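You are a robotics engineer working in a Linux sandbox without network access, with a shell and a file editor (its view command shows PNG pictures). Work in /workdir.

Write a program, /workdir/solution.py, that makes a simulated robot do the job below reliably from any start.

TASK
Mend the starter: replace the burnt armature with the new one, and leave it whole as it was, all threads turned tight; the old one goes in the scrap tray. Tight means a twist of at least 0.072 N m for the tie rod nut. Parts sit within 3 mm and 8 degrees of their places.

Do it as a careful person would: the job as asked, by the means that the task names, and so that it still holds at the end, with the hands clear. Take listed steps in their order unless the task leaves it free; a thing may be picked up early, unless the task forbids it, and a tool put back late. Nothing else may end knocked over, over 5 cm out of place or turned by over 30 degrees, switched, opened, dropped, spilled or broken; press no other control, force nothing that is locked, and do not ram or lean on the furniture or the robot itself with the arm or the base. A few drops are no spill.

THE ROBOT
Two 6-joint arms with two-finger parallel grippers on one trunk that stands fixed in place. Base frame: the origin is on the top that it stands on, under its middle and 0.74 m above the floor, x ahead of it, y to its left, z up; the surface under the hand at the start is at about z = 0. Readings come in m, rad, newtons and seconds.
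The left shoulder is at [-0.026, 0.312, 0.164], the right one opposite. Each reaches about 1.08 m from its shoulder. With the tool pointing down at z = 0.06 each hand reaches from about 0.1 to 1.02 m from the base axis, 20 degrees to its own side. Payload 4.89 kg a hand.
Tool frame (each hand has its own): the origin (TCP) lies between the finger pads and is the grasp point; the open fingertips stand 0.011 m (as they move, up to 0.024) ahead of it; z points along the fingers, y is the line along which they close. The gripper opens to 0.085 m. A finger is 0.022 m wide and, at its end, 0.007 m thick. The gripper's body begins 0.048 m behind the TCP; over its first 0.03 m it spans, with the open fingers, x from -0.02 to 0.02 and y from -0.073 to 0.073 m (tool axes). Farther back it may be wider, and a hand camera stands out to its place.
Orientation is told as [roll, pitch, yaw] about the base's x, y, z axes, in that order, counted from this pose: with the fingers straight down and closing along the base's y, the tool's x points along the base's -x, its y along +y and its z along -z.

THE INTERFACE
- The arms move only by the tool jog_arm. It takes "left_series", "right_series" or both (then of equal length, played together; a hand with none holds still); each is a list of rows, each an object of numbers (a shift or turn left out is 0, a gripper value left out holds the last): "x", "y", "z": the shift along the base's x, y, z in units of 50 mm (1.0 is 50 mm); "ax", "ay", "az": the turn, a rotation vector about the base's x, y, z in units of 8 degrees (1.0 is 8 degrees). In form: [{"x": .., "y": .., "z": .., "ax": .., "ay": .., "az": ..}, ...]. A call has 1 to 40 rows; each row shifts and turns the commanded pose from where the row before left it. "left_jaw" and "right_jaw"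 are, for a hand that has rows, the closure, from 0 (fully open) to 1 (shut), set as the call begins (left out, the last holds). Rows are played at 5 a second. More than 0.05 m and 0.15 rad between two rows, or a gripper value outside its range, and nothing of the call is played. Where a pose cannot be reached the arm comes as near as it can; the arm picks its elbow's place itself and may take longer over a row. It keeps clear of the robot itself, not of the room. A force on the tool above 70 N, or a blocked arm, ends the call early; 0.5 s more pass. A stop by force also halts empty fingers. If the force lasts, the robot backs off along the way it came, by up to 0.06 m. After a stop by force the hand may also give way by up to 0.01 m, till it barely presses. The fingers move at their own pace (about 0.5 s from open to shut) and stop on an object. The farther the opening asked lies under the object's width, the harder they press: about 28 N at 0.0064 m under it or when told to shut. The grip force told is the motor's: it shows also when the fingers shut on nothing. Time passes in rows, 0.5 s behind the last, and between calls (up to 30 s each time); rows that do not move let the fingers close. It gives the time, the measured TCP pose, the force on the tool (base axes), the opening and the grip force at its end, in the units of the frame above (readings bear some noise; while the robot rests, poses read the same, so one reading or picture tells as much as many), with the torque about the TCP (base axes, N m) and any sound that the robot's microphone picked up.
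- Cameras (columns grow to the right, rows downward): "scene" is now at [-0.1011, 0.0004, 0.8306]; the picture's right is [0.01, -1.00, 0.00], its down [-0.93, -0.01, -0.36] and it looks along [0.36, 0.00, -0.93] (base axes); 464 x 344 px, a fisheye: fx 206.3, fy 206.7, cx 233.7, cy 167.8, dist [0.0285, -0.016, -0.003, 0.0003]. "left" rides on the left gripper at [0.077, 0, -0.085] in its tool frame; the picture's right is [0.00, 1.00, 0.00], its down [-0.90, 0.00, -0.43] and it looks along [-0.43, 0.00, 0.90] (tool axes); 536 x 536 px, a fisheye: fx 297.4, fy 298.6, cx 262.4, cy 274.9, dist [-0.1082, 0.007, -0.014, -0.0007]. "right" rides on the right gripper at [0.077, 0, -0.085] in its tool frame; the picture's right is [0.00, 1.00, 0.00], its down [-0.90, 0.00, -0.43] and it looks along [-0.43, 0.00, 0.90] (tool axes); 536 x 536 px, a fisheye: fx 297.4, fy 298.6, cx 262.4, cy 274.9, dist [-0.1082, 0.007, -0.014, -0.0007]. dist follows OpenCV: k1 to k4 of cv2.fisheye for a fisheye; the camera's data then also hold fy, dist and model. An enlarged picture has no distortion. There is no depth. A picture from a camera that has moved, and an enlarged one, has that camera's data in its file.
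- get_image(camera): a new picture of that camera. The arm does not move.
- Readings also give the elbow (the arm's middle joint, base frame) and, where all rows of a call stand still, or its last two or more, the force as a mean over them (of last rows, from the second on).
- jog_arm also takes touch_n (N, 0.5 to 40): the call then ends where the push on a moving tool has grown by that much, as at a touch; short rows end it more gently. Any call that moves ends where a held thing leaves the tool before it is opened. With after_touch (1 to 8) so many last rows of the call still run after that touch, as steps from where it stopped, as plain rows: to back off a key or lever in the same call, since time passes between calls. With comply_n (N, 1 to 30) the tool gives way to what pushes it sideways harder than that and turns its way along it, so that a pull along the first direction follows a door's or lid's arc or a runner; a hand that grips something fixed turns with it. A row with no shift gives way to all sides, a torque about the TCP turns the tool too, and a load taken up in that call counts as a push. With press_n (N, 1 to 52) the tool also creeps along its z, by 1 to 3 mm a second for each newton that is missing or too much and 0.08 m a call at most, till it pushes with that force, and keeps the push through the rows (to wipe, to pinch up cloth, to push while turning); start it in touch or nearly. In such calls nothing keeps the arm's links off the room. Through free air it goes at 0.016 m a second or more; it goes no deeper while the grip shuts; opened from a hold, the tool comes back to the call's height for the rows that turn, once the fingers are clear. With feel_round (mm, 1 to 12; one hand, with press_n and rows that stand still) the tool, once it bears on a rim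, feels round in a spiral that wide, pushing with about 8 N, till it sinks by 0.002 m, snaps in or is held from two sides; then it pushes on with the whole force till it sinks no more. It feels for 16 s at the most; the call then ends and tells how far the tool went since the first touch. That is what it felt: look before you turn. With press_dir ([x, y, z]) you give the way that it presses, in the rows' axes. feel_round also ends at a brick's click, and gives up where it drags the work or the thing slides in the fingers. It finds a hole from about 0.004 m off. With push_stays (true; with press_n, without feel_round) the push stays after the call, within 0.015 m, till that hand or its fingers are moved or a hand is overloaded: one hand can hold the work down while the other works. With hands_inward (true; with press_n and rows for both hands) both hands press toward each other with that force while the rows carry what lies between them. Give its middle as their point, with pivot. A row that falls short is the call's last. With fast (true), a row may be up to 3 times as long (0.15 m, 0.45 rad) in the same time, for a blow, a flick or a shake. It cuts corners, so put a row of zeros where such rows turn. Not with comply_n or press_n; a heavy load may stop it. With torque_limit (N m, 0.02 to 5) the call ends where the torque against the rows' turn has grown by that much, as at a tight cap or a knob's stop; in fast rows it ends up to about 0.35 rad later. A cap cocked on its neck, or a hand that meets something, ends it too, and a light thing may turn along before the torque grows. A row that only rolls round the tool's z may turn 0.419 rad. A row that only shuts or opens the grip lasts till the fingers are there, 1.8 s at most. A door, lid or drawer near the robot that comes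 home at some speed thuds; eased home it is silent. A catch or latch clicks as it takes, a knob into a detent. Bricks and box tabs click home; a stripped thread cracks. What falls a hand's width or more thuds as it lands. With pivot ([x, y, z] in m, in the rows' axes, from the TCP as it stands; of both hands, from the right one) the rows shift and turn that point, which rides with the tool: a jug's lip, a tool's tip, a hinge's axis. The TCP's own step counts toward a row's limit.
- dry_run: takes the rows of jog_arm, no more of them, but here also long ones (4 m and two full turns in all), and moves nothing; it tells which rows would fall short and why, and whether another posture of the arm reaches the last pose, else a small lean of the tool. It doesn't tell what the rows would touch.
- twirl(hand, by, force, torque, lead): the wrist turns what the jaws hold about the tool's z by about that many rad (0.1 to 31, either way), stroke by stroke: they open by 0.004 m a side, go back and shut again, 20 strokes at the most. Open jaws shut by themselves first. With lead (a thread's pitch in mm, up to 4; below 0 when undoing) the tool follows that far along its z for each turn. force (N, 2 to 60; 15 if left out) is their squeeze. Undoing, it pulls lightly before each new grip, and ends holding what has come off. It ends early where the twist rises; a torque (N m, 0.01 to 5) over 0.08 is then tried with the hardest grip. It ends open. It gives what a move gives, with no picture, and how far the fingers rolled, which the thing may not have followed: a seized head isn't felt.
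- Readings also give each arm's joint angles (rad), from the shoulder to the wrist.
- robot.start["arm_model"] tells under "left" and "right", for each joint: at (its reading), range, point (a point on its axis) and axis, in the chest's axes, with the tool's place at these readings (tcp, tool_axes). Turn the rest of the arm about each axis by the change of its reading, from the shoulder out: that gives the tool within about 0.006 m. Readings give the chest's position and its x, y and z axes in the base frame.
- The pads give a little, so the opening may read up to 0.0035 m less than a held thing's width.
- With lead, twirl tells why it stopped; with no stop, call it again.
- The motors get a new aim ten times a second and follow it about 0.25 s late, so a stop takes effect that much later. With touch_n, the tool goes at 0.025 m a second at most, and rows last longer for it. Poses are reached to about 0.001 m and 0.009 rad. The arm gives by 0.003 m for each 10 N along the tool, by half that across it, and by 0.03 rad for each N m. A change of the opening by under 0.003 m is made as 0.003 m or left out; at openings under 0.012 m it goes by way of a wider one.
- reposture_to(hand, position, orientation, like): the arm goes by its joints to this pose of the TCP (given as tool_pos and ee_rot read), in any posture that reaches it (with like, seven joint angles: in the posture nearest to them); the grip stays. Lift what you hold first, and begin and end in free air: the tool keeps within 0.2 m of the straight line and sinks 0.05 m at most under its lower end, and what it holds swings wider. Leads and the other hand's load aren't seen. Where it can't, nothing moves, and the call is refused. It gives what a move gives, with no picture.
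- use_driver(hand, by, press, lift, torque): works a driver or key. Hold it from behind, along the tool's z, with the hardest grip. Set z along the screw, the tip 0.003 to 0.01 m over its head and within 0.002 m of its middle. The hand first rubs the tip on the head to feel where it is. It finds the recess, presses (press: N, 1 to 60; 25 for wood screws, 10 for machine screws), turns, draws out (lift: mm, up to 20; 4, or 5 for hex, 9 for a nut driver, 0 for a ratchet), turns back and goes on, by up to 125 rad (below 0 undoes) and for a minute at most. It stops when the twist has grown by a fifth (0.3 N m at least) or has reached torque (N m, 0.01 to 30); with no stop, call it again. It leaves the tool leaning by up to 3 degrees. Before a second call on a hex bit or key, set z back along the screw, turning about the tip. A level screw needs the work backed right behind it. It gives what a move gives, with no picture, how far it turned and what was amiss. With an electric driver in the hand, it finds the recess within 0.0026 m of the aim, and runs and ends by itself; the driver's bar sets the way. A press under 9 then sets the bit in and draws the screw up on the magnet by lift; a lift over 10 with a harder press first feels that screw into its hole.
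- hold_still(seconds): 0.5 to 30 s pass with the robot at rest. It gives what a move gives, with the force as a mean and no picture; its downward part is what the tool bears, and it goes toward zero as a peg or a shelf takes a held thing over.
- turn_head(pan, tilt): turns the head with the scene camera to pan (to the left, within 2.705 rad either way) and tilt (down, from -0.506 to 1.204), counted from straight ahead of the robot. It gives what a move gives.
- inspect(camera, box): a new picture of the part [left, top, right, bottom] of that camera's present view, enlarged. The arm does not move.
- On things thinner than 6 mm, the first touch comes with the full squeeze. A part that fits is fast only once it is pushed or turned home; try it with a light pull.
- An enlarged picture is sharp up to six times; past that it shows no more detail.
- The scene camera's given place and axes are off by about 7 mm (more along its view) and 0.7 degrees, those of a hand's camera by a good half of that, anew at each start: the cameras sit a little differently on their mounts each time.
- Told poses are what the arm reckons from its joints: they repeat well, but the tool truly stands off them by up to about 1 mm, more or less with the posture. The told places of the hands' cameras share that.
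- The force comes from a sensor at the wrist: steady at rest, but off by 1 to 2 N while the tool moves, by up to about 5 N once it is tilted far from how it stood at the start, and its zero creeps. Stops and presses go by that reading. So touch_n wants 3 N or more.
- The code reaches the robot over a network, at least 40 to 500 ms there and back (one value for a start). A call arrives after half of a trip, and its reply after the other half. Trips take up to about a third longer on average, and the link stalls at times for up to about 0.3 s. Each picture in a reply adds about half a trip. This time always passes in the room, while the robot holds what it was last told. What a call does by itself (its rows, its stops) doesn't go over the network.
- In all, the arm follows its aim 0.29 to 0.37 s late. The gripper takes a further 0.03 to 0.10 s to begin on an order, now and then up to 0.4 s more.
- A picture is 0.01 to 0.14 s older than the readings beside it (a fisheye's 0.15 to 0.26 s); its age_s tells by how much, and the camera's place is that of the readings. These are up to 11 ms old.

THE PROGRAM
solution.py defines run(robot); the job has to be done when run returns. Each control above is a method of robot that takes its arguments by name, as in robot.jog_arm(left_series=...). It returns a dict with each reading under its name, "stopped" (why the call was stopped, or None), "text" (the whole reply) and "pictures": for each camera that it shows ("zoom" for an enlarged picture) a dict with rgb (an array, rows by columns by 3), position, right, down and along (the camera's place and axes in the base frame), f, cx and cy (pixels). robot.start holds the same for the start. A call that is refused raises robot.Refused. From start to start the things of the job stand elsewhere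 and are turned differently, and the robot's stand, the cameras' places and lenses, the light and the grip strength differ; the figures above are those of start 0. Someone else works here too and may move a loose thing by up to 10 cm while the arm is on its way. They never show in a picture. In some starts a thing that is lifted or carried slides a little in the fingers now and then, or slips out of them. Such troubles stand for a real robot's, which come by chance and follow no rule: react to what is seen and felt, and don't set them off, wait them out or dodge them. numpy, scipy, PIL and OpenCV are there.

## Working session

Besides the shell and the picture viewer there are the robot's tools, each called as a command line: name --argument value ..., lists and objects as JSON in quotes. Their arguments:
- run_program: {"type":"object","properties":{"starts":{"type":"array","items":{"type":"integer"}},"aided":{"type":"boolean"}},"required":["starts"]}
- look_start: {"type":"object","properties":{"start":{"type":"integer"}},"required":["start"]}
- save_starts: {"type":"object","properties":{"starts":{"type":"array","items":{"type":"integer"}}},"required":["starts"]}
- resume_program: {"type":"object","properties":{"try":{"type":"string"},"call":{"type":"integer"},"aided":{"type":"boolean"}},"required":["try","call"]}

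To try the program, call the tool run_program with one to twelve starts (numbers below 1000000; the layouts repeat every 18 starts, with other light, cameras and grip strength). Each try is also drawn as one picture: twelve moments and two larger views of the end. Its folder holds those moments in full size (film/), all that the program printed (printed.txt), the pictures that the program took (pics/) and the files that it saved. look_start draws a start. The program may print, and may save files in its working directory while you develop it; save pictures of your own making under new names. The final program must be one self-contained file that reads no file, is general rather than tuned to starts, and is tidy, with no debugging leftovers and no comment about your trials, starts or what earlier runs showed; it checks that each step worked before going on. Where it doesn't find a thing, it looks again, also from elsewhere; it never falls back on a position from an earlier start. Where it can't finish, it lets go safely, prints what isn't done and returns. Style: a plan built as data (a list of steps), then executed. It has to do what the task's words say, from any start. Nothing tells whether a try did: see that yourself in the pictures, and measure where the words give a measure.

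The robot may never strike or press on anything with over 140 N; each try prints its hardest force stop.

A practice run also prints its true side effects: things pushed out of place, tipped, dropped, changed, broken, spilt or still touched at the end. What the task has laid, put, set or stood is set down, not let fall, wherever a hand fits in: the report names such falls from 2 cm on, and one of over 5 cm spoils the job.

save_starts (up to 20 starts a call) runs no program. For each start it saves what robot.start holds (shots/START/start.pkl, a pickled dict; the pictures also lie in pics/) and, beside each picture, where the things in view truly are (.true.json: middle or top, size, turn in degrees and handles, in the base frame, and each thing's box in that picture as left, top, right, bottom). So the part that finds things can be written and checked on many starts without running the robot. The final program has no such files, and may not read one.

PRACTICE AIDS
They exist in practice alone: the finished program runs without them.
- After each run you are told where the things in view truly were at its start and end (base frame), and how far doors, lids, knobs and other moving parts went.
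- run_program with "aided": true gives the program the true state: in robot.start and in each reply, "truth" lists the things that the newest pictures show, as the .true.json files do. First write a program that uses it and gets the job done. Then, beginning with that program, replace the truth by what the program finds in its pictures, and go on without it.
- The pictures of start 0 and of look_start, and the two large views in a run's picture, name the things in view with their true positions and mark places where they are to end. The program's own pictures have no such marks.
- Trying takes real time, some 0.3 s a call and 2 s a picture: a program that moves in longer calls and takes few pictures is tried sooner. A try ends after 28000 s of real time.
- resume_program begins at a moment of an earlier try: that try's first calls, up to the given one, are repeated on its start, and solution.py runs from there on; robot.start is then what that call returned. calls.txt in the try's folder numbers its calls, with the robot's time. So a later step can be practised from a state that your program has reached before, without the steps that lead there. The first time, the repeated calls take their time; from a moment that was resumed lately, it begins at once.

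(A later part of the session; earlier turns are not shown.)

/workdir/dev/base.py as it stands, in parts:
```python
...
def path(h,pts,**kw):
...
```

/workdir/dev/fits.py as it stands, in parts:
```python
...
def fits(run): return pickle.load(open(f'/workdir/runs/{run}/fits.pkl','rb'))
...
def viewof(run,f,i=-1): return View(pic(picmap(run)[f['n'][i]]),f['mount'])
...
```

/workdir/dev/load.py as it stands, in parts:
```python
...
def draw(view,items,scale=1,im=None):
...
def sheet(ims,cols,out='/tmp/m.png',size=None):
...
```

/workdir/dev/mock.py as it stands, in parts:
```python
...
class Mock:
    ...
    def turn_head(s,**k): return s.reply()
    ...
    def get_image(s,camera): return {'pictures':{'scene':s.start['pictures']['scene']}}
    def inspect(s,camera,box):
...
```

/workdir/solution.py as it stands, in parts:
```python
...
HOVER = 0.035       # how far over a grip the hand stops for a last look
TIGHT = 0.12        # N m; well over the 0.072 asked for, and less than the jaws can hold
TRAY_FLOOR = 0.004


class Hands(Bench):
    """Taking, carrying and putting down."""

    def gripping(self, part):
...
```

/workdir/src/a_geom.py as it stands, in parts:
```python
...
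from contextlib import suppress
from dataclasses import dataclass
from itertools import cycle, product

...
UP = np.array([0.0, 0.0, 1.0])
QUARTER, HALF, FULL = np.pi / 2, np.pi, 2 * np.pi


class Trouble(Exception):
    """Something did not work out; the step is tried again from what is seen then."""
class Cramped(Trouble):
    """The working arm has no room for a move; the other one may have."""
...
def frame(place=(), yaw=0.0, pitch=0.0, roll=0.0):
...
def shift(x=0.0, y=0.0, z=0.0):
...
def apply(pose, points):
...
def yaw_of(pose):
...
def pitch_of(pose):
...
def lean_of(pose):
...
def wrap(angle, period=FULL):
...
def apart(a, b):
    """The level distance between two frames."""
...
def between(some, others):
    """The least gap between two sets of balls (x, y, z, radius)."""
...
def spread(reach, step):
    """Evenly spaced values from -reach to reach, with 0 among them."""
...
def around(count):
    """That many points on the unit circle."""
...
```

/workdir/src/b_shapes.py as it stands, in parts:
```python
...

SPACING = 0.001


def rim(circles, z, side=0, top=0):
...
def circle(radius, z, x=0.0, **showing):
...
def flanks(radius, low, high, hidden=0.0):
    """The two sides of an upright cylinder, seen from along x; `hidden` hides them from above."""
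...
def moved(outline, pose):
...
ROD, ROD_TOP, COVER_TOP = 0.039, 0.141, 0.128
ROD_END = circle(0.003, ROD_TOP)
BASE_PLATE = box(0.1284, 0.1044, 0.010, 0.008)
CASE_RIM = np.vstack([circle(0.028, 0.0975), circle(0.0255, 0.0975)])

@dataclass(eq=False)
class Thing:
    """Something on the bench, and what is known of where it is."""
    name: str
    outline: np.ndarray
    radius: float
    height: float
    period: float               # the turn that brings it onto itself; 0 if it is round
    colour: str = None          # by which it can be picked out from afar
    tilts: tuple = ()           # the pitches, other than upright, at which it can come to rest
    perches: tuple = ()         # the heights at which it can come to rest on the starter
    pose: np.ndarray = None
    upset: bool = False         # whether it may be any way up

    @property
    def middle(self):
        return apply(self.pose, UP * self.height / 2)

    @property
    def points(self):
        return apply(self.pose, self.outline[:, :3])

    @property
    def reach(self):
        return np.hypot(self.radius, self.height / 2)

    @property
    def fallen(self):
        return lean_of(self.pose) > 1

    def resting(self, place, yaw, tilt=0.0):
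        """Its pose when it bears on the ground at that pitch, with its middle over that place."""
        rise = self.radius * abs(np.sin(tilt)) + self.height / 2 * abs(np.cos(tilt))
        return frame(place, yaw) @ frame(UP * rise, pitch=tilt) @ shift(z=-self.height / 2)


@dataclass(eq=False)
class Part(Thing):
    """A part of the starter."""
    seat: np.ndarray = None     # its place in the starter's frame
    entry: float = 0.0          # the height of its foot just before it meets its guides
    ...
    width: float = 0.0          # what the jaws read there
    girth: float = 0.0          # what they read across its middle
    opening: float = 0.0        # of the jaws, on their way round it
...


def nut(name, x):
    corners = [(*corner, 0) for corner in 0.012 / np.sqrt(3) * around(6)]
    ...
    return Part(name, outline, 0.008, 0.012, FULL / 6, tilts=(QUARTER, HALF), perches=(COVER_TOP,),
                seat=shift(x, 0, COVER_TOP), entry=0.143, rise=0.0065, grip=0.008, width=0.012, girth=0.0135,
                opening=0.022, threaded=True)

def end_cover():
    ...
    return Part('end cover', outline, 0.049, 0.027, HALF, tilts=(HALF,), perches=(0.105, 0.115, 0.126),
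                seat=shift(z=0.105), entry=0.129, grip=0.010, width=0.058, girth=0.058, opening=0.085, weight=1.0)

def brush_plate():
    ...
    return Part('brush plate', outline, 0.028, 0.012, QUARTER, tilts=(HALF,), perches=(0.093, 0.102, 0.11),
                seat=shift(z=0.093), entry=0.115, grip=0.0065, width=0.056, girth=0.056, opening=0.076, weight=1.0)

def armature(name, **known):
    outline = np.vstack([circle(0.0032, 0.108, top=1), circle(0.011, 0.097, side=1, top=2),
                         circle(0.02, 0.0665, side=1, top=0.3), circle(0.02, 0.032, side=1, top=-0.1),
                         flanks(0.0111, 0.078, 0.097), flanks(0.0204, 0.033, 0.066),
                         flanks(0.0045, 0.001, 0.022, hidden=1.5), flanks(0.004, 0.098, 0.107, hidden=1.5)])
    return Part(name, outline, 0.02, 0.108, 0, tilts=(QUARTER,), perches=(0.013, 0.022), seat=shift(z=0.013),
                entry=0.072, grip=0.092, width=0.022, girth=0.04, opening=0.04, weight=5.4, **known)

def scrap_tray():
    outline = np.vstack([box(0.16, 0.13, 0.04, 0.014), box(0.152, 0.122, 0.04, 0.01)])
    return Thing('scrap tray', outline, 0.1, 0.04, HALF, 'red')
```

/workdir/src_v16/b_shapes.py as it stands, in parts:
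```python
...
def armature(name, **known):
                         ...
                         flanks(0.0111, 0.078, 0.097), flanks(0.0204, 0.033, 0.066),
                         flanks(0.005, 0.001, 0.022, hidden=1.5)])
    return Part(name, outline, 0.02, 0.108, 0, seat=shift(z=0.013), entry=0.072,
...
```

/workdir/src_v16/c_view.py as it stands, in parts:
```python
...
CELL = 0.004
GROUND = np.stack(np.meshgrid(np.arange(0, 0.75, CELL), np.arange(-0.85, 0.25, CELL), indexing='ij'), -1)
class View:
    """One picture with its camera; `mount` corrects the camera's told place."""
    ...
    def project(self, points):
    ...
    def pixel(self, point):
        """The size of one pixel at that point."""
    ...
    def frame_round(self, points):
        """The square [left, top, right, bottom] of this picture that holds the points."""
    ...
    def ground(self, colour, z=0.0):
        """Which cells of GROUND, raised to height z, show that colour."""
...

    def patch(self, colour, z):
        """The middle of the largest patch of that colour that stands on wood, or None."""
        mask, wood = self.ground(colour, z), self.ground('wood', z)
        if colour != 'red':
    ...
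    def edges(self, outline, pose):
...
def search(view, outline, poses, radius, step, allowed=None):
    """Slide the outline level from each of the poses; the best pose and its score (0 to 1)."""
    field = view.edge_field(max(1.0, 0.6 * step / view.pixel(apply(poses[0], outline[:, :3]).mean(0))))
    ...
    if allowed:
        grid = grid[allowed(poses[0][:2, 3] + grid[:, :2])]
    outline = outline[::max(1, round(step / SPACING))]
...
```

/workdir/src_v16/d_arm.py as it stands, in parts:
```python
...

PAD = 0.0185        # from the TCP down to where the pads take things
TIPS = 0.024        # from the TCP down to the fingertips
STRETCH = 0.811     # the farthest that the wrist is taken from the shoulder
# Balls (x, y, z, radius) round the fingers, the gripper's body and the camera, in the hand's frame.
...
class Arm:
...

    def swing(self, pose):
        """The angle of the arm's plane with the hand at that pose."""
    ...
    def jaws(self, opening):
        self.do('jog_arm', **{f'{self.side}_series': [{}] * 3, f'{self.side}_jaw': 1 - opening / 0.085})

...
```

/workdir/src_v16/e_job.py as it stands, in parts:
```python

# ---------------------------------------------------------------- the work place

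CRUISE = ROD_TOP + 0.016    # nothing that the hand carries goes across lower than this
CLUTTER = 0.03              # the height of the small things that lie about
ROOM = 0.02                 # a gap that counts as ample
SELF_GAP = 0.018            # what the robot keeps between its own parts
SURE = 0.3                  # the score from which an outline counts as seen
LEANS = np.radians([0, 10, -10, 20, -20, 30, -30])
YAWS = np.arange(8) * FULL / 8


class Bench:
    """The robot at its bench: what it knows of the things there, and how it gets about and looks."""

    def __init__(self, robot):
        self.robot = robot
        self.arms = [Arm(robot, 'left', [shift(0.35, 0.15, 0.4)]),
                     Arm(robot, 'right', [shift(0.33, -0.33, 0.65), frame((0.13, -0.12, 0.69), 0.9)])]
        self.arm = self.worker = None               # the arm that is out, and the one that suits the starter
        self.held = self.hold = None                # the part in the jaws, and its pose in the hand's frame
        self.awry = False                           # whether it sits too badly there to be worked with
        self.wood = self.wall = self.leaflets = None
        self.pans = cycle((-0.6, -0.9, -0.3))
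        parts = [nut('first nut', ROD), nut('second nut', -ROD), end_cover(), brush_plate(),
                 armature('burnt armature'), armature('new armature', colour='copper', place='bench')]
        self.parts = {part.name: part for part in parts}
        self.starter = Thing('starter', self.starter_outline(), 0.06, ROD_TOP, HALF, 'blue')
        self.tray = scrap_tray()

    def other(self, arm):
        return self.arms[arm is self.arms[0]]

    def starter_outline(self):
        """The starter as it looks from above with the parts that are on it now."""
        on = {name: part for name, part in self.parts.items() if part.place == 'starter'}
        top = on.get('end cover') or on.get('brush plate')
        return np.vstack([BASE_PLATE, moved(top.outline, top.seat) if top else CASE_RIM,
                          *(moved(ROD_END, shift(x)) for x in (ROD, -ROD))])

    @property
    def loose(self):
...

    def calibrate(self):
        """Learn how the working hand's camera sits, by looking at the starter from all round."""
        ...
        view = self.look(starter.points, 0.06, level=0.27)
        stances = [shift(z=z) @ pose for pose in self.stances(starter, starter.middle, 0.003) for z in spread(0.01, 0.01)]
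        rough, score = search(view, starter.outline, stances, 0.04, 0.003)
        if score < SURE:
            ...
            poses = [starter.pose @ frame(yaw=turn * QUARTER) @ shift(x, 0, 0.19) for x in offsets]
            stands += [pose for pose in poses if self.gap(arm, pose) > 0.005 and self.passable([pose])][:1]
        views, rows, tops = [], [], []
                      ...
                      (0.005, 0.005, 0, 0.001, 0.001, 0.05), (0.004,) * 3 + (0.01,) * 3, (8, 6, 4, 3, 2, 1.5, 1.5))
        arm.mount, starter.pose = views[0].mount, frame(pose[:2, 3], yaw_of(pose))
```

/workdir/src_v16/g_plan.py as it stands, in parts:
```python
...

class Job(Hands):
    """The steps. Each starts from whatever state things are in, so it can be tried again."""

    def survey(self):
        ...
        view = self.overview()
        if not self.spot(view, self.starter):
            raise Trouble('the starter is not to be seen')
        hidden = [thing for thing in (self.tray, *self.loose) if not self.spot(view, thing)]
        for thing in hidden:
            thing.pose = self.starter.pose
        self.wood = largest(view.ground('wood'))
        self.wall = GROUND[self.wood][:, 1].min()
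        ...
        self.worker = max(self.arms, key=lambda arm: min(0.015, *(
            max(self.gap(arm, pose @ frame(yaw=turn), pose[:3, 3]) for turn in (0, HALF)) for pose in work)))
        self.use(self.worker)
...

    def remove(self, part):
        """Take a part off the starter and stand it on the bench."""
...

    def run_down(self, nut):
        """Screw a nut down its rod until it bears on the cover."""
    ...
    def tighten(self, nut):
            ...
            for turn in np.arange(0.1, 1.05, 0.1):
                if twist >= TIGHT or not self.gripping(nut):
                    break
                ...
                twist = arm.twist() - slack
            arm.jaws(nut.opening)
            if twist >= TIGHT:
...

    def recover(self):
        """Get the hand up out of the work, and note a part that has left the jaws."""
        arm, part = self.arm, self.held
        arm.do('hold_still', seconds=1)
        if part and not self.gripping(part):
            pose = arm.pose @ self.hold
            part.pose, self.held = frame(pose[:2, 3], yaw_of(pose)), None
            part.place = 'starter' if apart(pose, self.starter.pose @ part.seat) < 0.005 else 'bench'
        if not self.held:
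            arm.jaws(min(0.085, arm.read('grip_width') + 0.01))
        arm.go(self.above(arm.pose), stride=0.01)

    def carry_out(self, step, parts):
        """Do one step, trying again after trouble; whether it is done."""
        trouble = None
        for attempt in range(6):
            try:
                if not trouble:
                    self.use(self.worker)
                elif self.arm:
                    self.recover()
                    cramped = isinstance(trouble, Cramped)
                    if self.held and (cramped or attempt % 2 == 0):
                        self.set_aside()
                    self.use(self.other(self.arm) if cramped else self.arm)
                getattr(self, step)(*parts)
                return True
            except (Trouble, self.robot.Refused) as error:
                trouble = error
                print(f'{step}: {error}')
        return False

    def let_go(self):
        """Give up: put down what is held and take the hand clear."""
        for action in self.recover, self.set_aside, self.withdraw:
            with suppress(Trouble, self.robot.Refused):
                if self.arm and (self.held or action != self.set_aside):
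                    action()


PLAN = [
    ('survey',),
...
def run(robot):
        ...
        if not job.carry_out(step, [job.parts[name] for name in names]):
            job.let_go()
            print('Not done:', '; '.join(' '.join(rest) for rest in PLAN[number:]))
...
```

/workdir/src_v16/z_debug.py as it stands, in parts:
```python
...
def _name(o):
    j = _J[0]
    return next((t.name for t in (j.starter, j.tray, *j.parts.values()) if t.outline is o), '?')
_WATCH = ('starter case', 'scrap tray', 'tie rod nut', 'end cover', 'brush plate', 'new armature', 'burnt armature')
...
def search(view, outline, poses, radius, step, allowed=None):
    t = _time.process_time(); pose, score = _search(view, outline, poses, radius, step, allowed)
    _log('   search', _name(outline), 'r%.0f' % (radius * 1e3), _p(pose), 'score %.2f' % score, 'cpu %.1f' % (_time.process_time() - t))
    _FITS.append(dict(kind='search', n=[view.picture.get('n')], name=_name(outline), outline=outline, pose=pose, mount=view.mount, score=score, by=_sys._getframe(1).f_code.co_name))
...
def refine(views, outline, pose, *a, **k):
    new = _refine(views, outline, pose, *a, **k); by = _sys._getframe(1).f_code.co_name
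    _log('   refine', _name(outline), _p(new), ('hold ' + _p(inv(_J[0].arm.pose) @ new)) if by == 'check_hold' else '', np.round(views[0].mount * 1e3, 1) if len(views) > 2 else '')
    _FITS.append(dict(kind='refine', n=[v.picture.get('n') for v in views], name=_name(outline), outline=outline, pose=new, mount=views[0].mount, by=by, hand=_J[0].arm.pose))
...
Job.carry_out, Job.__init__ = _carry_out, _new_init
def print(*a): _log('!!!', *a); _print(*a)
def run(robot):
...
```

```bash
cd /workdir; cat > dev/holds.py <<'E'
import sys; sys.path.insert(0,'/workdir/dev')
from fits import *
MK={'nut':lambda:nut('nut',ROD),'cover':end_cover,'brush':brush_plate,'arm':lambda:armature('a')}
def holds(run,key):
    L=open(f'/workdir/runs/{run}/log.txt').read().split('\n'); seen=set()
    for f in fits(run):
        if f['kind']=='search' and f['by']=='check_hold' and key in f['name'] and f['n'][0] not in seen:
            n=f['n'][0]; seen.add(n)
            l=[x for x in L if x.startswith(f'#{n-1} ')][0]
            m=re.search(r'\[([-\d.]+) ([-\d.]+) ([-\d.]+) y([-\d.]+) l([\d.]+)',l)
            if float(m[5])>2: continue
            yield n,viewof(run,f),frame(np.array([float(m[k]) for k in (1,2,3)])/1e3,np.radians(float(m[4]))),l.split()[2]
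if __name__=='__main__':
    key=sys.argv[1]; p=MK[key]()
    for run in sys.argv[2:]:
        out=[]
        for n,v,hand,by in holds(run,key):
            pads=hand@shift(z=-PAD); pose=pads@shift(z=-p.grip)
            r=refine([v],p.outline,pose,(.002,0.001,.002,0,.03,.05*(p.period>=QUARTER)))
            d=inv(pads)@r@shift(z=p.grip)
            out.append('%s%d(%.1f %.1f %.1f y%.1f p%.1f)'%('T' if 'take' in by.split('<')[2] else 'C',n,*d[:3,3]*1e3,np.degrees(yaw_of(d)),np.degrees(pitch_of(d))))
        print(run[4:],' '.join(out[:6]))
E
R=$(ls runs | grep ^016); python3 dev/holds.py cover $R; python3 dev/holds.py nut $R;  python3 dev/holds.py brush $R; python3 dev/holds.py arm $R
```

```text
start10 T190(-0.3 -0.4 0.4 y0.3 p-0.4) C198(-0.6 -0.4 0.2 y0.4 p-0.3) T395(0.1 -0.2 0.8 y0.6 p-0.3) C403(-0.5 -0.3 0.7 y0.5 p-0.1)
start15 T194(-0.1 -0.0 0.1 y0.5 p-0.2) C202(0.4 -0.5 -0.3 y0.4 p-0.3) T418(-0.2 -0.0 0.1 y0.1 p0.2) C426(-0.2 0.1 0.5 y0.6 p-0.5) C533(-0.0 0.3 -0.2 y0.2 p0.2) C535(-0.1 0.3 -0.1 y0.2 p0.3)
start18 T191(-0.4 -0.2 0.7 y-0.1 p-0.5) C199(-0.1 -0.1 0.6 y-0.1 p-0.1) T454(-0.7 0.2 0.8 y0.2 p-0.3) C462(-0.8 0.1 1.1 y0.2 p-0.1)
start22 T180(0.3 -0.2 0.2 y-0.1 p-0.2) C188(0.3 -0.0 -1.0 y-1.4 p-0.1) T412(-0.2 0.2 0.3 y-0.1 p-0.2) C420(0.5 -0.1 -1.3 y-1.9 p-0.7)
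start23 T187(-0.1 0.3 -0.1 y-0.1 p-0.4) C195(-0.2 0.2 0.2 y0.1 p-0.2) T436(-0.4 0.2 0.7 y-0.1 p-0.1) C444(0.6 -0.1 -1.0 y-0.2 p-0.1) C512(0.0 0.2 -1.3 y0.1 p0.1) C515(0.2 -0.1 -0.6 y-0.3 p0.4)
start26 T197(1.0 0.1 0.2 y0.1 p-0.8) C205(1.1 0.2 0.3 y-0.2 p0.1) T616(0.9 0.2 -0.8 y0.1 p-0.4) C624(-0.3 0.2 -0.0 y-0.3 p-0.1)
start29 T205(0.5 0.4 -1.1 y0.8 p-0.3) C213(0.4 -0.2 -1.0 y1.2 p-0.5) T400(0.2 -0.6 -1.0 y-1.2 p-0.2) C408(0.5 0.5 -1.3 y-0.2 p-0.3)
start34 T200(-0.1 -0.2 -0.3 y0.1 p-0.4) C208(-0.3 0.0 -0.1 y0.1 p0.1) T407(-0.4 -0.3 0.0 y0.1 p-0.1) C415(-0.4 -0.1 0.1 y-0.0 p-0.3)
start10 T93(0.3 -0.1 -0.2 y-0.0 p0.2) C101(0.3 -0.1 -0.2 y-0.0 p0.4) T156(-0.1 -0.1 0.1 y0.0 p-0.0) C164(0.4 -0.0 -0.3 y0.0 p-0.7) T429(0.1 -0.0 -0.3 y-0.0 p0.1) C437(0.2 0.1 -0.1 y0.0 p-0.1)
start15 T92(-1.1 0.1 1.4 y-0.0 p0.6) C100(0.0 0.2 -0.0 y-0.0 p-0.1) T166(0.3 0.1 0.2 y0.0 p0.3)
start18 T88(0.6 -0.1 -0.4 y0.0 p-0.1) C96(0.3 -0.1 -0.2 y-0.0 p-0.3) T160(0.3 -0.1 -0.1 y0.0 p0.2) T489(0.0 0.1 -0.1 y-0.0 p0.1) C497(0.2 0.1 0.3 y-0.0 p-0.7) T578(-0.0 0.0 -0.0 y-0.0 p-0.0)
start22 T83(0.1 -0.2 -0.1 y-0.0 p0.0) C91(0.0 -0.1 0.1 y-0.0 p-0.1) T145(0.5 -0.2 -0.8 y-0.0 p0.4) C153(0.0 0.0 -0.0 y-0.0 p0.3) T494(-0.4 0.3 0.3 y0.0 p-0.0) C502(-0.5 0.1 0.3 y0.0 p-0.0)
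start23 T87(-0.2 -0.0 0.3 y-0.0 p1.0) C95(0.2 -0.0 0.0 y-0.0 p0.3) T152(-0.1 0.1 -0.3 y-0.0 p-0.1) C160(0.1 0.1 0.0 y-0.0 p-0.5) T569(0.1 -0.1 -0.1 y-0.0 p0.1) C577(-0.2 0.2 0.0 y-0.0 p-0.1)
start26 T93(0.5 0.1 -0.7 y0.0 p-0.3) C101(0.2 0.1 0.2 y0.0 p-0.1) T164(0.1 -0.1 0.3 y0.0 p0.2) C172(-0.1 0.0 -0.2 y0.0 p-0.2) T671(-0.3 0.1 0.6 y0.0 p-0.1) C679(-0.0 -0.0 0.0 y0.0 p-0.3)
start29 T88(0.1 0.1 -0.1 y-0.0 p-0.0) C96(0.1 0.1 0.1 y-0.0 p0.1) T165(0.2 0.0 0.0 y0.0 p-0.1) C173(0.1 0.1 0.3 y-0.0 p-0.0) T435(-0.1 -0.1 -0.3 y0.0 p0.1) C443(-0.1 -0.1 0.2 y0.0 p0.1)
start34 T82(-0.0 0.0 0.1 y-0.0 p0.3) C90(0.2 -0.1 -0.1 y-0.0 p0.1) T159(0.0 -0.1 -0.1 y-0.0 p-0.2) C167(0.4 0.1 -0.4 y0.0 p0.4) T500(-0.1 -0.1 -0.1 y-0.0 p0.0) C508(-0.6 0.1 0.8 y-0.0 p0.4)
start10 T227(-0.5 0.0 -0.3 y0.5 p-0.4) C235(-0.7 0.5 -0.1 y0.4 p0.0) T359(-0.2 0.2 0.5 y0.5 p-0.7) C368(-0.5 -0.3 1.6 y-0.3 p-0.8)
start15 T267(-0.3 -0.2 0.0 y-0.3 p-0.3) C275(-0.9 -0.7 0.3 y0.3 p1.1) T385(-0.5 0.2 1.1 y-0.7 p0.7) C393(-0.5 0.1 0.7 y-0.1 p-0.1)
start18 T227(-0.5 -0.1 0.5 y0.3 p-0.1) C235(-0.4 -0.1 0.3 y0.3 p-0.2) T421(0.4 0.1 0.0 y0.5 p-0.3) C429(0.7 0.2 -0.3 y0.5 p-0.3)
start22 T226(0.1 -0.1 0.6 y0.1 p-0.3) T378(0.1 0.5 0.4 y-0.2 p-0.0) C386(0.6 0.1 -0.1 y0.4 p-1.5)
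start23 T223(-0.8 0.4 0.4 y-0.1 p-0.2) C231(-0.2 0.6 0.9 y0.4 p-0.7) T403(0.1 0.5 -0.1 y0.5 p-1.0) C411(-0.8 0.4 1.0 y-0.4 p0.9)
start26 T231(-0.3 0.1 0.7 y-0.8 p1.2) C239(0.4 0.2 0.5 y0.1 p-0.3) T583(0.0 0.0 0.4 y-0.6 p-1.4) C591(-0.0 -0.0 0.5 y-0.2 p0.8)
start29 T241(0.1 0.6 0.0 y-0.0 p-0.4) C249(0.1 -0.1 0.6 y0.7 p0.4) T369(0.2 -0.1 0.1 y0.1 p-0.2) C377(0.4 -0.4 0.6 y0.6 p0.7)
start34 T241(0.1 -0.1 -0.2 y-0.1 p-0.4) C249(-0.2 -0.4 0.1 y-0.0 p-0.4) T372(0.4 -0.3 0.1 y-0.0 p-1.0) C381(0.9 -0.1 -0.2 y-0.2 p-0.6)
start10 T265(-0.3 -0.2 0.8 y0.0 p0.3) T326(-0.3 -0.3 0.3 y0.0 p-0.1) C334(1.0 -0.2 -0.5 y0.0 p0.2)
start15 T304(0.0 -0.1 -0.1 y0.0 p-0.3)
start18 T265(0.1 -0.2 0.3 y-0.0 p0.4) T323(-0.3 0.3 0.2 y-0.0 p-0.4) C331(-0.3 0.1 0.4 y0.0 p-0.1) T387(-0.1 -0.0 -0.1 y-0.0 p-0.6) C395(0.1 0.3 -0.3 y0.0 p-0.2)
start22 T255(-0.4 -0.3 -0.1 y-0.0 p-0.2) T314(0.3 0.1 -0.2 y0.0 p-0.3) C322(0.5 -0.1 -0.8 y0.0 p-0.0)
start23 T261(-0.4 0.2 0.8 y-0.0 p-0.2) T348(-1.2 0.4 2.0 y0.0 p-0.9) C356(-1.0 -0.0 1.3 y-0.0 p-0.4)
start26 T271(0.2 0.3 -0.0 y0.0 p0.1) C519(0.2 -0.0 -0.0 y-0.0 p-0.0) T550(-0.1 0.3 0.3 y0.0 p-0.1) C558(-0.1 0.1 0.5 y-0.0 p0.2)
start29 T281(-0.4 0.2 1.0 y-0.0 p-0.3) T330(0.4 0.1 -0.1 y-0.0 p0.3) C338(0.3 0.5 -0.4 y-0.0 p-0.3)
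start34 T275(-1.2 -0.2 1.4 y0.0 p-0.5) T335(-0.7 -0.1 0.5 y-0.0 p-0.4) C343(-0.3 -0.1 0.3 y-0.0 p-0.3)
```

```bash
cd /workdir; awk '/=== STEP run_down \[.second/{p=1} /=== STEP tighten/{p=0} p' runs/016_start29/log.txt | grep -E "inspect|search|TRUE tie" | cut -c1-110 | head -22; grep -B12 -A12 "remove \['end cover" runs/016_start29/log.txt | grep -E "TRUE|refine|jaws" | cut -c1-150
```

```text
#492 t0 picture<look<find<sight inspect camera=left,box=[221, 99, 310, 188]
   search second nut r8 [250.4 -238.2 0.0 y-158.5 l0.0] score 0.78 cpu 0.1
#497 t0 picture<sight<take<take_well inspect camera=left,box=[221, 248, 310, 337]
   search second nut r2 [248.9 -238.9 3.0 y-158.6 l0.0] score 0.58 cpu 0.0
   TRUE tie rod nut [0.253, -0.238] y173.0 l0 z0.156
#508 t0 picture<check_hold<take<take_well inspect camera=left,box=[222, 287, 311, 376]
   search second nut r1 [250.6 -237.5 155.7 y21.2 l0.2] score 0.34 cpu 0.0
   search second nut r1 [250.6 -237.5 155.7 y21.2 l0.2] score 0.34 cpu 0.0
   TRUE tie rod nut [0.253, -0.301] y-118.0 l0 z0.161
   TRUE tie rod nut [0.254, -0.301] y-118.0 l0 z0.162
#513 t0 picture<look<find<insert inspect camera=left,box=[152, 36, 379, 263]
   search starter r8 [253.5 -384.2 0.0 y90.2 l0.0] score 0.65 cpu 0.3
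   TRUE tie rod nut [0.254, -0.419] y-118.0 l0 z0.157
#516 t0 picture<check_hold<carry_over<insert inspect camera=left,box=[222, 286, 311, 375]
   search second nut r1 [252.4 -421.1 156.5 y90.6 l0.3] score 0.36 cpu 0.0
   search second nut r1 [252.4 -421.1 156.5 y90.6 l0.3] score 0.36 cpu 0.0
   TRUE tie rod nut [0.253, -0.42] y-118.0 l0 z0.157
   TRUE tie rod nut [0.255, -0.42] y-118.0 l0 z0.158
   TRUE tie rod nut [0.254, -0.42] y-118.0 l0 z0.144
   TRUE tie rod nut [0.254, -0.421] y-118.0 l0 z0.144
   TRUE tie rod nut [0.254, -0.419] y-118.0 l0 z0.143
   TRUE tie rod nut [0.254, -0.42] y-118.0 l0 z0.141
   TRUE tie rod nut [0.252, -0.238] y173.0 l1 z0.025
   TRUE tie rod nut [0.252, -0.238] y173.0 l1 z0.0
#181 t548 jaws<release<set_aside<remove jog_arm series=3,ft_jaw=0.741 [251.6 -238.2 26.0 y173.1 l0.4] F[0.7, 0.2, 0.9] Mz0.01 w0.0224 g0.1
   TRUE tie rod nut [0.252, -0.238] y173.0 l0 z0.0
   refine second nut [251.1 -238.9 0.0 y-165.6 l0.0]  
   refine starter [253.7 -384.3 0.0 y89.9 l0.0]  
```

```bash
cd /workdir; cat > /tmp/t.py <<'E'
import sys; sys.path.insert(0,'/workdir/dev')
from fits import *
run='016_start29'; ims=[]; p=nut('n',ROD); seen=set()
for f in fits(run):
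    if f['name']=='second nut' and f['n'][-1] in (492,497,508,516) and f['n'][-1] not in seen and (f['kind']=='refine' or f['by']=='check_hold'):
        seen.add(f['n'][-1]); v=viewof(run,f); c=v.project(apply(f['pose'],UP*.006)).astype(int)
        for items in ([],[(p.outline,f['pose'])]):
            im=draw(v,items,2); ims.append(im[max(0,2*c[1]-250):2*c[1]+250,max(0,2*c[0]-250):2*c[0]+250])
sheet(ims[::2]+ims[1::2],4,size=380)
E
python3 /tmp/t.py
```

```text
(no output)
```

View /tmp/m.png

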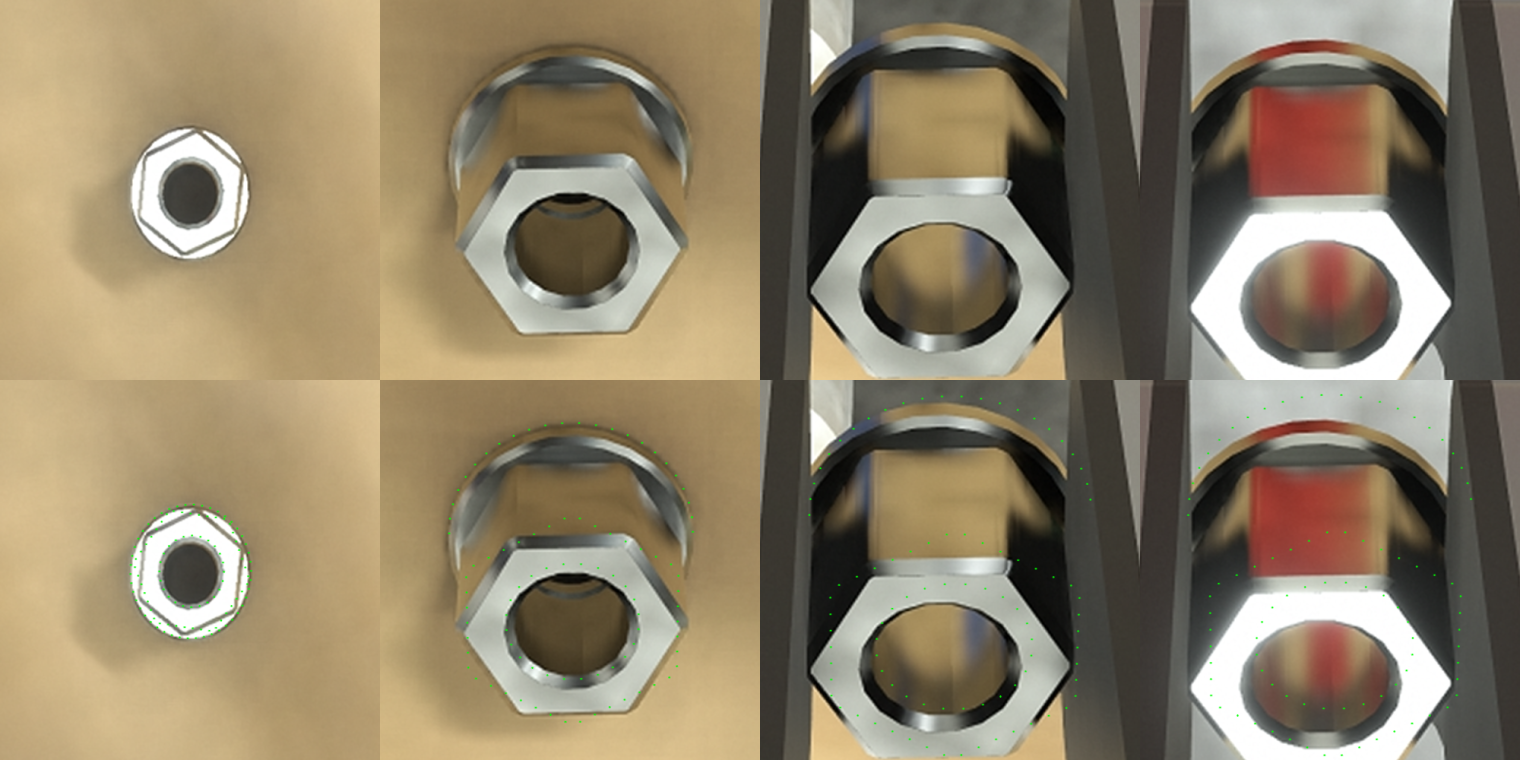

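```bash
cd /workdir; python3 - <<'E'
import re
def sub(f,a,b):
    s=open(f).read(); assert s.count(a)==1,(f,a,s.count(a)); open(f,'w').write(s.replace(a,b))
sub('src/a_geom.py','from dataclasses import dataclass\n','from dataclasses import dataclass, field, replace\n')
sub('src/a_geom.py','QUARTER, HALF, FULL = np.pi / 2, np.pi, 2 * np.pi\n','''QUARTER, HALF, FULL = np.pi / 2, np.pi, 2 * np.pi
PAD = 0.0185        # from the TCP down to where the pads take things
TIPS = 0.024        # from the TCP down to the fingertips
''')
sub('src/d_arm.py','''PAD = 0.0185        # from the TCP down to where the pads take things
TIPS = 0.024        # from the TCP down to the fingertips
''','')
sub('src/d_arm.py','''    def swing(self, pose):''','''    @property
    def holding(self):
        return self.read('gripper_force') > 5 and self.read('grip_width') > 0.004

    def swing(self, pose):''')
sub('src/d_arm.py','''f'{self.side}_jaw': 1 - opening / 0.085})''','''f'{self.side}_jaw': max(0.0, 1 - opening / 0.085)})''')
s=open('src/b_shapes.py').read()
a=s.index('@dataclass(eq=False)\nclass Thing'); b=s.index('def nut(name, x)')
s=s[:a]+'''@dataclass(eq=False)
class Thing:
    """Something on the bench, and what is known of where it is."""
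    name: str
    outline: np.ndarray
    radius: float
    height: float
    period: float               # the turn that brings it onto itself; 0 if it is round
    colour: str = None          # by which it can be picked out from afar
    tilts: tuple = ()           # the pitches, other than upright, at which it can come to rest
    perches: tuple = ()         # the heights at which it can come to rest on the starter
    lost: bool = False          # whether its pose is only a guess
    pose: np.ndarray = field(default_factory=lambda: np.eye(4))

    @property
    def middle(self):
        return apply(self.pose, UP * self.height / 2)

    @property
    def points(self):
        return apply(self.pose, self.outline[:, :3])

    @property
    def reach(self):
        return np.hypot(self.radius, self.height / 2)

    @property
    def tilt(self):
        """Its pitch to the nearest quarter turn; 0 if it is upright."""
        return QUARTER * round(pitch_of(frame(yaw=-yaw_of(self.pose)) @ self.pose) / QUARTER)

    @property
    def lying(self):
        return abs(self.tilt) == QUARTER

    @property
    def level(self):
        """The height of what it rests on."""
        return self.middle[2] - (self.radius if self.lying else self.height / 2)

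    def resting(self, place, yaw, tilt=0.0):
        """Its pose when it rests at that pitch with its middle over that place."""
        rise = self.radius if abs(tilt) == QUARTER else self.height / 2
        return frame(place, yaw) @ frame(UP * rise, pitch=tilt) @ shift(z=-self.height / 2)


@dataclass(eq=False)
class Part(Thing):
    """A part of the starter."""
    seat: np.ndarray = None     # its place in the starter's frame
    entry: float = 0.0          # the height of its foot a little before it meets its guides
    rise: float = 0.0           # how far over the seat it comes to rest by itself
    grip: float = 0.0           # the height on it where the pads take it; if it has fallen, they take its middle
    width: float = 0.0          # what the jaws read there
    girth: float = 0.0          # what they read across its middle
    play: float = 0.0           # how much wider the jaws are on their way round it
    weight: float = 0.0         # in newtons
    threaded: bool = False
    place: str = 'starter'      # 'starter', 'loose', 'hand' or 'tray'
    snags: tuple = ()           # the yaws at which the fingers could not get round it

    @property
    def span(self):
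        return self.girth if self.lying else self.width

    @property
    def hang(self):
        """How far it may reach under the TCP when it is held."""
        return PAD + (self.reach if self.tilt else self.grip)

    @property
    def turns(self):
        """The yaws, counted from its own, at which the jaws can close on it."""
        two_ways = self.lying or (self.place == 'starter' and not self.threaded)
        return np.arange(0, FULL - 0.01, HALF if two_ways else self.period or FULL / 8)

    def hand(self, turn, lean, z=None):
        """The hand's pose with the pads at the part, or at height z over it, and the fingertips off the ground."""
        pads = self.middle if self.tilt else apply(self.pose, UP * self.grip)
        lowest = self.level + (TIPS - PAD + 0.001) * np.cos(lean) + 0.011 * abs(np.sin(lean))
        return frame((*pads[:2], max(z or pads[2], lowest)), yaw_of(self.pose) + turn, lean) @ shift(z=PAD)

    def grips(self):
        """The ways to take it; at a nut on its rod, with room to turn."""
        seated = self.place == 'starter'
        sweep = (0, 0.5, -0.5, 1, -1) if seated and self.threaded else [0]
        return [[self.hand(turn + swept, lean) for swept in sweep]
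                for turn, lean in product(self.turns, [0] if seated else LEANS)]

    def turnings(self):
        """The ways to take it where it has fallen, lift it, pitch it toward upright and set it down again.

        A flat part that is upside down is set on its edge beyond the balance, to tip over from there.
        """
        swing = QUARTER if self.lying or self.threaded else np.radians(110)
        high, low = self.level + self.reach + 0.03, self.level + (self.height / 2 if self.lying else self.radius)
        ways = []
        for turn, lean in product(self.turns, np.radians([65, 55, 45, 35, -25, -35, -45])):
            end = lean - np.sign(lean) * swing
            if abs(end) < 1.2 and (not self.lying or lean * self.tilt * np.cos(turn) > 0):
                ways.append([self.hand(turn, *stop) for stop in ((lean,), (lean, high), (end, high), (end, low))])
        return ways


'''+s[b:]
s=s.replace("SPACING = 0.001\n","SPACING = 0.001\nLEANS = np.radians([0, 10, -10, 20, -20, 30, -30])\n")
s=s.replace("entry=0.143, rise=0.0065, grip=0.008, width=0.012, girth=0.0135,\n                opening=0.022, threaded=True)","entry=0.145, rise=0.0065, grip=0.008, width=0.012, girth=0.014,\n                play=0.01, threaded=True)")
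s=s.replace("entry=0.129, grip=0.010, width=0.058, girth=0.058, opening=0.085, weight=1.0)","entry=0.134, grip=0.010, width=0.058, play=0.027, weight=1.0)")
s=s.replace("entry=0.115, grip=0.0065, width=0.056, girth=0.056, opening=0.076, weight=1.0)","entry=0.118, grip=0.0065, width=0.056, play=0.02, weight=1.0)")
s=s.replace("girth=0.04, opening=0.04, weight=5.4","girth=0.04, play=0.018, weight=5.4")
s=s.replace("girth: float = 0.0          # what they read across its middle","girth: float = 0.0          # what they read when it lies on its side")
s=s.replace("""circle(0.011, 0.097, side=1, top=2),
                         circle(0.02, 0.0665, side=1, top=0.3), circle(0.02, 0.032, side=1, top=-0.1),""","""circle(0.0108, 0.097, side=1, top=2),
                         circle(0.0196, 0.0665, side=1, top=0.3), circle(0.0196, 0.032, side=1, top=-0.1),""").replace("flanks(0.0045, 0.001, 0.022","flanks(0.005, 0.001, 0.022")
s=s.replace("return Thing('scrap tray', outline, 0.1, 0.04, HALF, 'red')","return Thing('scrap tray', outline, 0.1, 0.04, HALF, 'red', lost=True)")
open('src/b_shapes.py','w').write(s)
sub('src/c_view.py','''    def patch(self, colour, z):
        """The middle of the largest patch of that colour that stands on wood, or None."""
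        mask, wood = self.ground(colour, z), self.ground('wood', z)''','''    def patch(self, colour, z, allowed):
        """The middle of the largest patch of that colour in the allowed cells that stands on wood, or None."""
        mask, wood = self.ground(colour, z) & allowed, self.ground('wood', z)''')
sub('src/c_view.py','''    """Slide the outline level from each of the poses; the best pose and its score (0 to 1)."""''','''    """Slide the outline level from each of the poses, by the `allowed` slides; the best pose and its score (0 to 1)."""''')
sub('src/c_view.py','allowed(poses[0][:2, 3] + grid[:, :2])','allowed(grid[:, :2])')

s=open('src/e_job.py').read()
cal=s[s.index('    def calibrate(self):'):]
cal=cal.replace("""stances = [shift(z=z) @ pose for pose in self.stances(starter, starter.middle, 0.003) for z in spread(0.01, 0.01)]
""","""stances = [pose for z in spread(0.01, 0.01) for pose in self.stances(starter, (*starter.middle[:2], z), 0.003)]
""").replace("arm.mount, starter.pose = views[0].mount, frame(pose[:2, 3], yaw_of(pose))","arm.mount, starter.pose, starter.lost = views[0].mount, frame(pose[:2, 3], yaw_of(pose)), False")
open('src/e_job.py','w').write('''

# ---------------------------------------------------------------- the work place

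CRUISE = ROD_TOP + 0.016    # nothing that the hand carries goes across lower than this
ROOM = 0.02                 # a gap that counts as ample
NO_ROOM = -0.008            # the gap at which the balls round the arm are more than generous
SELF_GAP = 0.018            # what the robot keeps between its own parts
SURE = 0.3                  # the score from which an outline counts as seen
CLEAR = 0.4                 # the score from which a lost part is not looked for any further
YAWS = np.arange(8) * FULL / 8


class Bench:
    """The robot at its bench: what it knows of the things there, and how it gets about and looks."""

    def __init__(self, robot):
        self.robot = robot
        self.arms = [Arm(robot, 'left', [shift(0.35, 0.15, 0.4)]),
                     Arm(robot, 'right', [shift(0.33, -0.33, 0.65), frame((0.13, -0.12, 0.69), 0.9)])]
        self.arm = self.worker = None               # the arm that is out, and the one that suits the starter
        self.held = self.hold = None                # the part in the jaws, and its pose in the hand's frame
        self.wood = self.wall = self.leaflets = None
        self.pans = cycle((-0.6, -0.9, -0.3))
        parts = [nut('first nut', ROD), nut('second nut', -ROD), end_cover(), brush_plate(),
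                 armature('burnt armature'), armature('new armature', colour='copper', place='loose')]
        self.parts = {part.name: part for part in parts}
        self.starter = Thing('starter', self.starter_outline(), 0.06, ROD_TOP, HALF, 'blue')
        self.tray = scrap_tray()

    def other(self, arm):
        return self.arms[arm is self.arms[0]]

    def parts_in(self, *places):
        return [part for part in self.parts.values() if part.place in places]

    def starter_outline(self):
        """The starter as it looks from above with the parts that are on it now."""
        on = {part.name: part for part in self.parts_in('starter')}
        top = on.get('end cover') or on.get('brush plate')
        return np.vstack([BASE_PLATE, moved(top.outline, top.seat) if top else CASE_RIM,
                          *(moved(ROD_END, shift(x)) for x in (ROD, -ROD))])

    @property
    def hang(self):
        """How far the fingers, or what they hold, reach under the TCP."""
        return self.held.hang if self.held else TIPS

    # -- keeping clear

    def posts(self):
        """Upright cylinders (x, y, radius, height) round what stands on the bench."""
        posts = [(*self.starter.pose[:2, 3], 0.03, 0.132)]
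        posts += [(*apply(self.starter.pose, (x, 0, 0))[:2], 0.01, ROD_TOP) for x in (ROD, -ROD)]
        for part in self.parts_in('loose'):
            radius, height = (part.reach, 2 * part.radius) if part.lying else (part.radius + 0.1 * part.height, part.height)
            posts.append((*part.middle[:2], radius, part.level + height))
        return np.array(posts)

    def to_leaflets(self, points):
        """How far each point is from the leaflets, which lean back from their front edges."""
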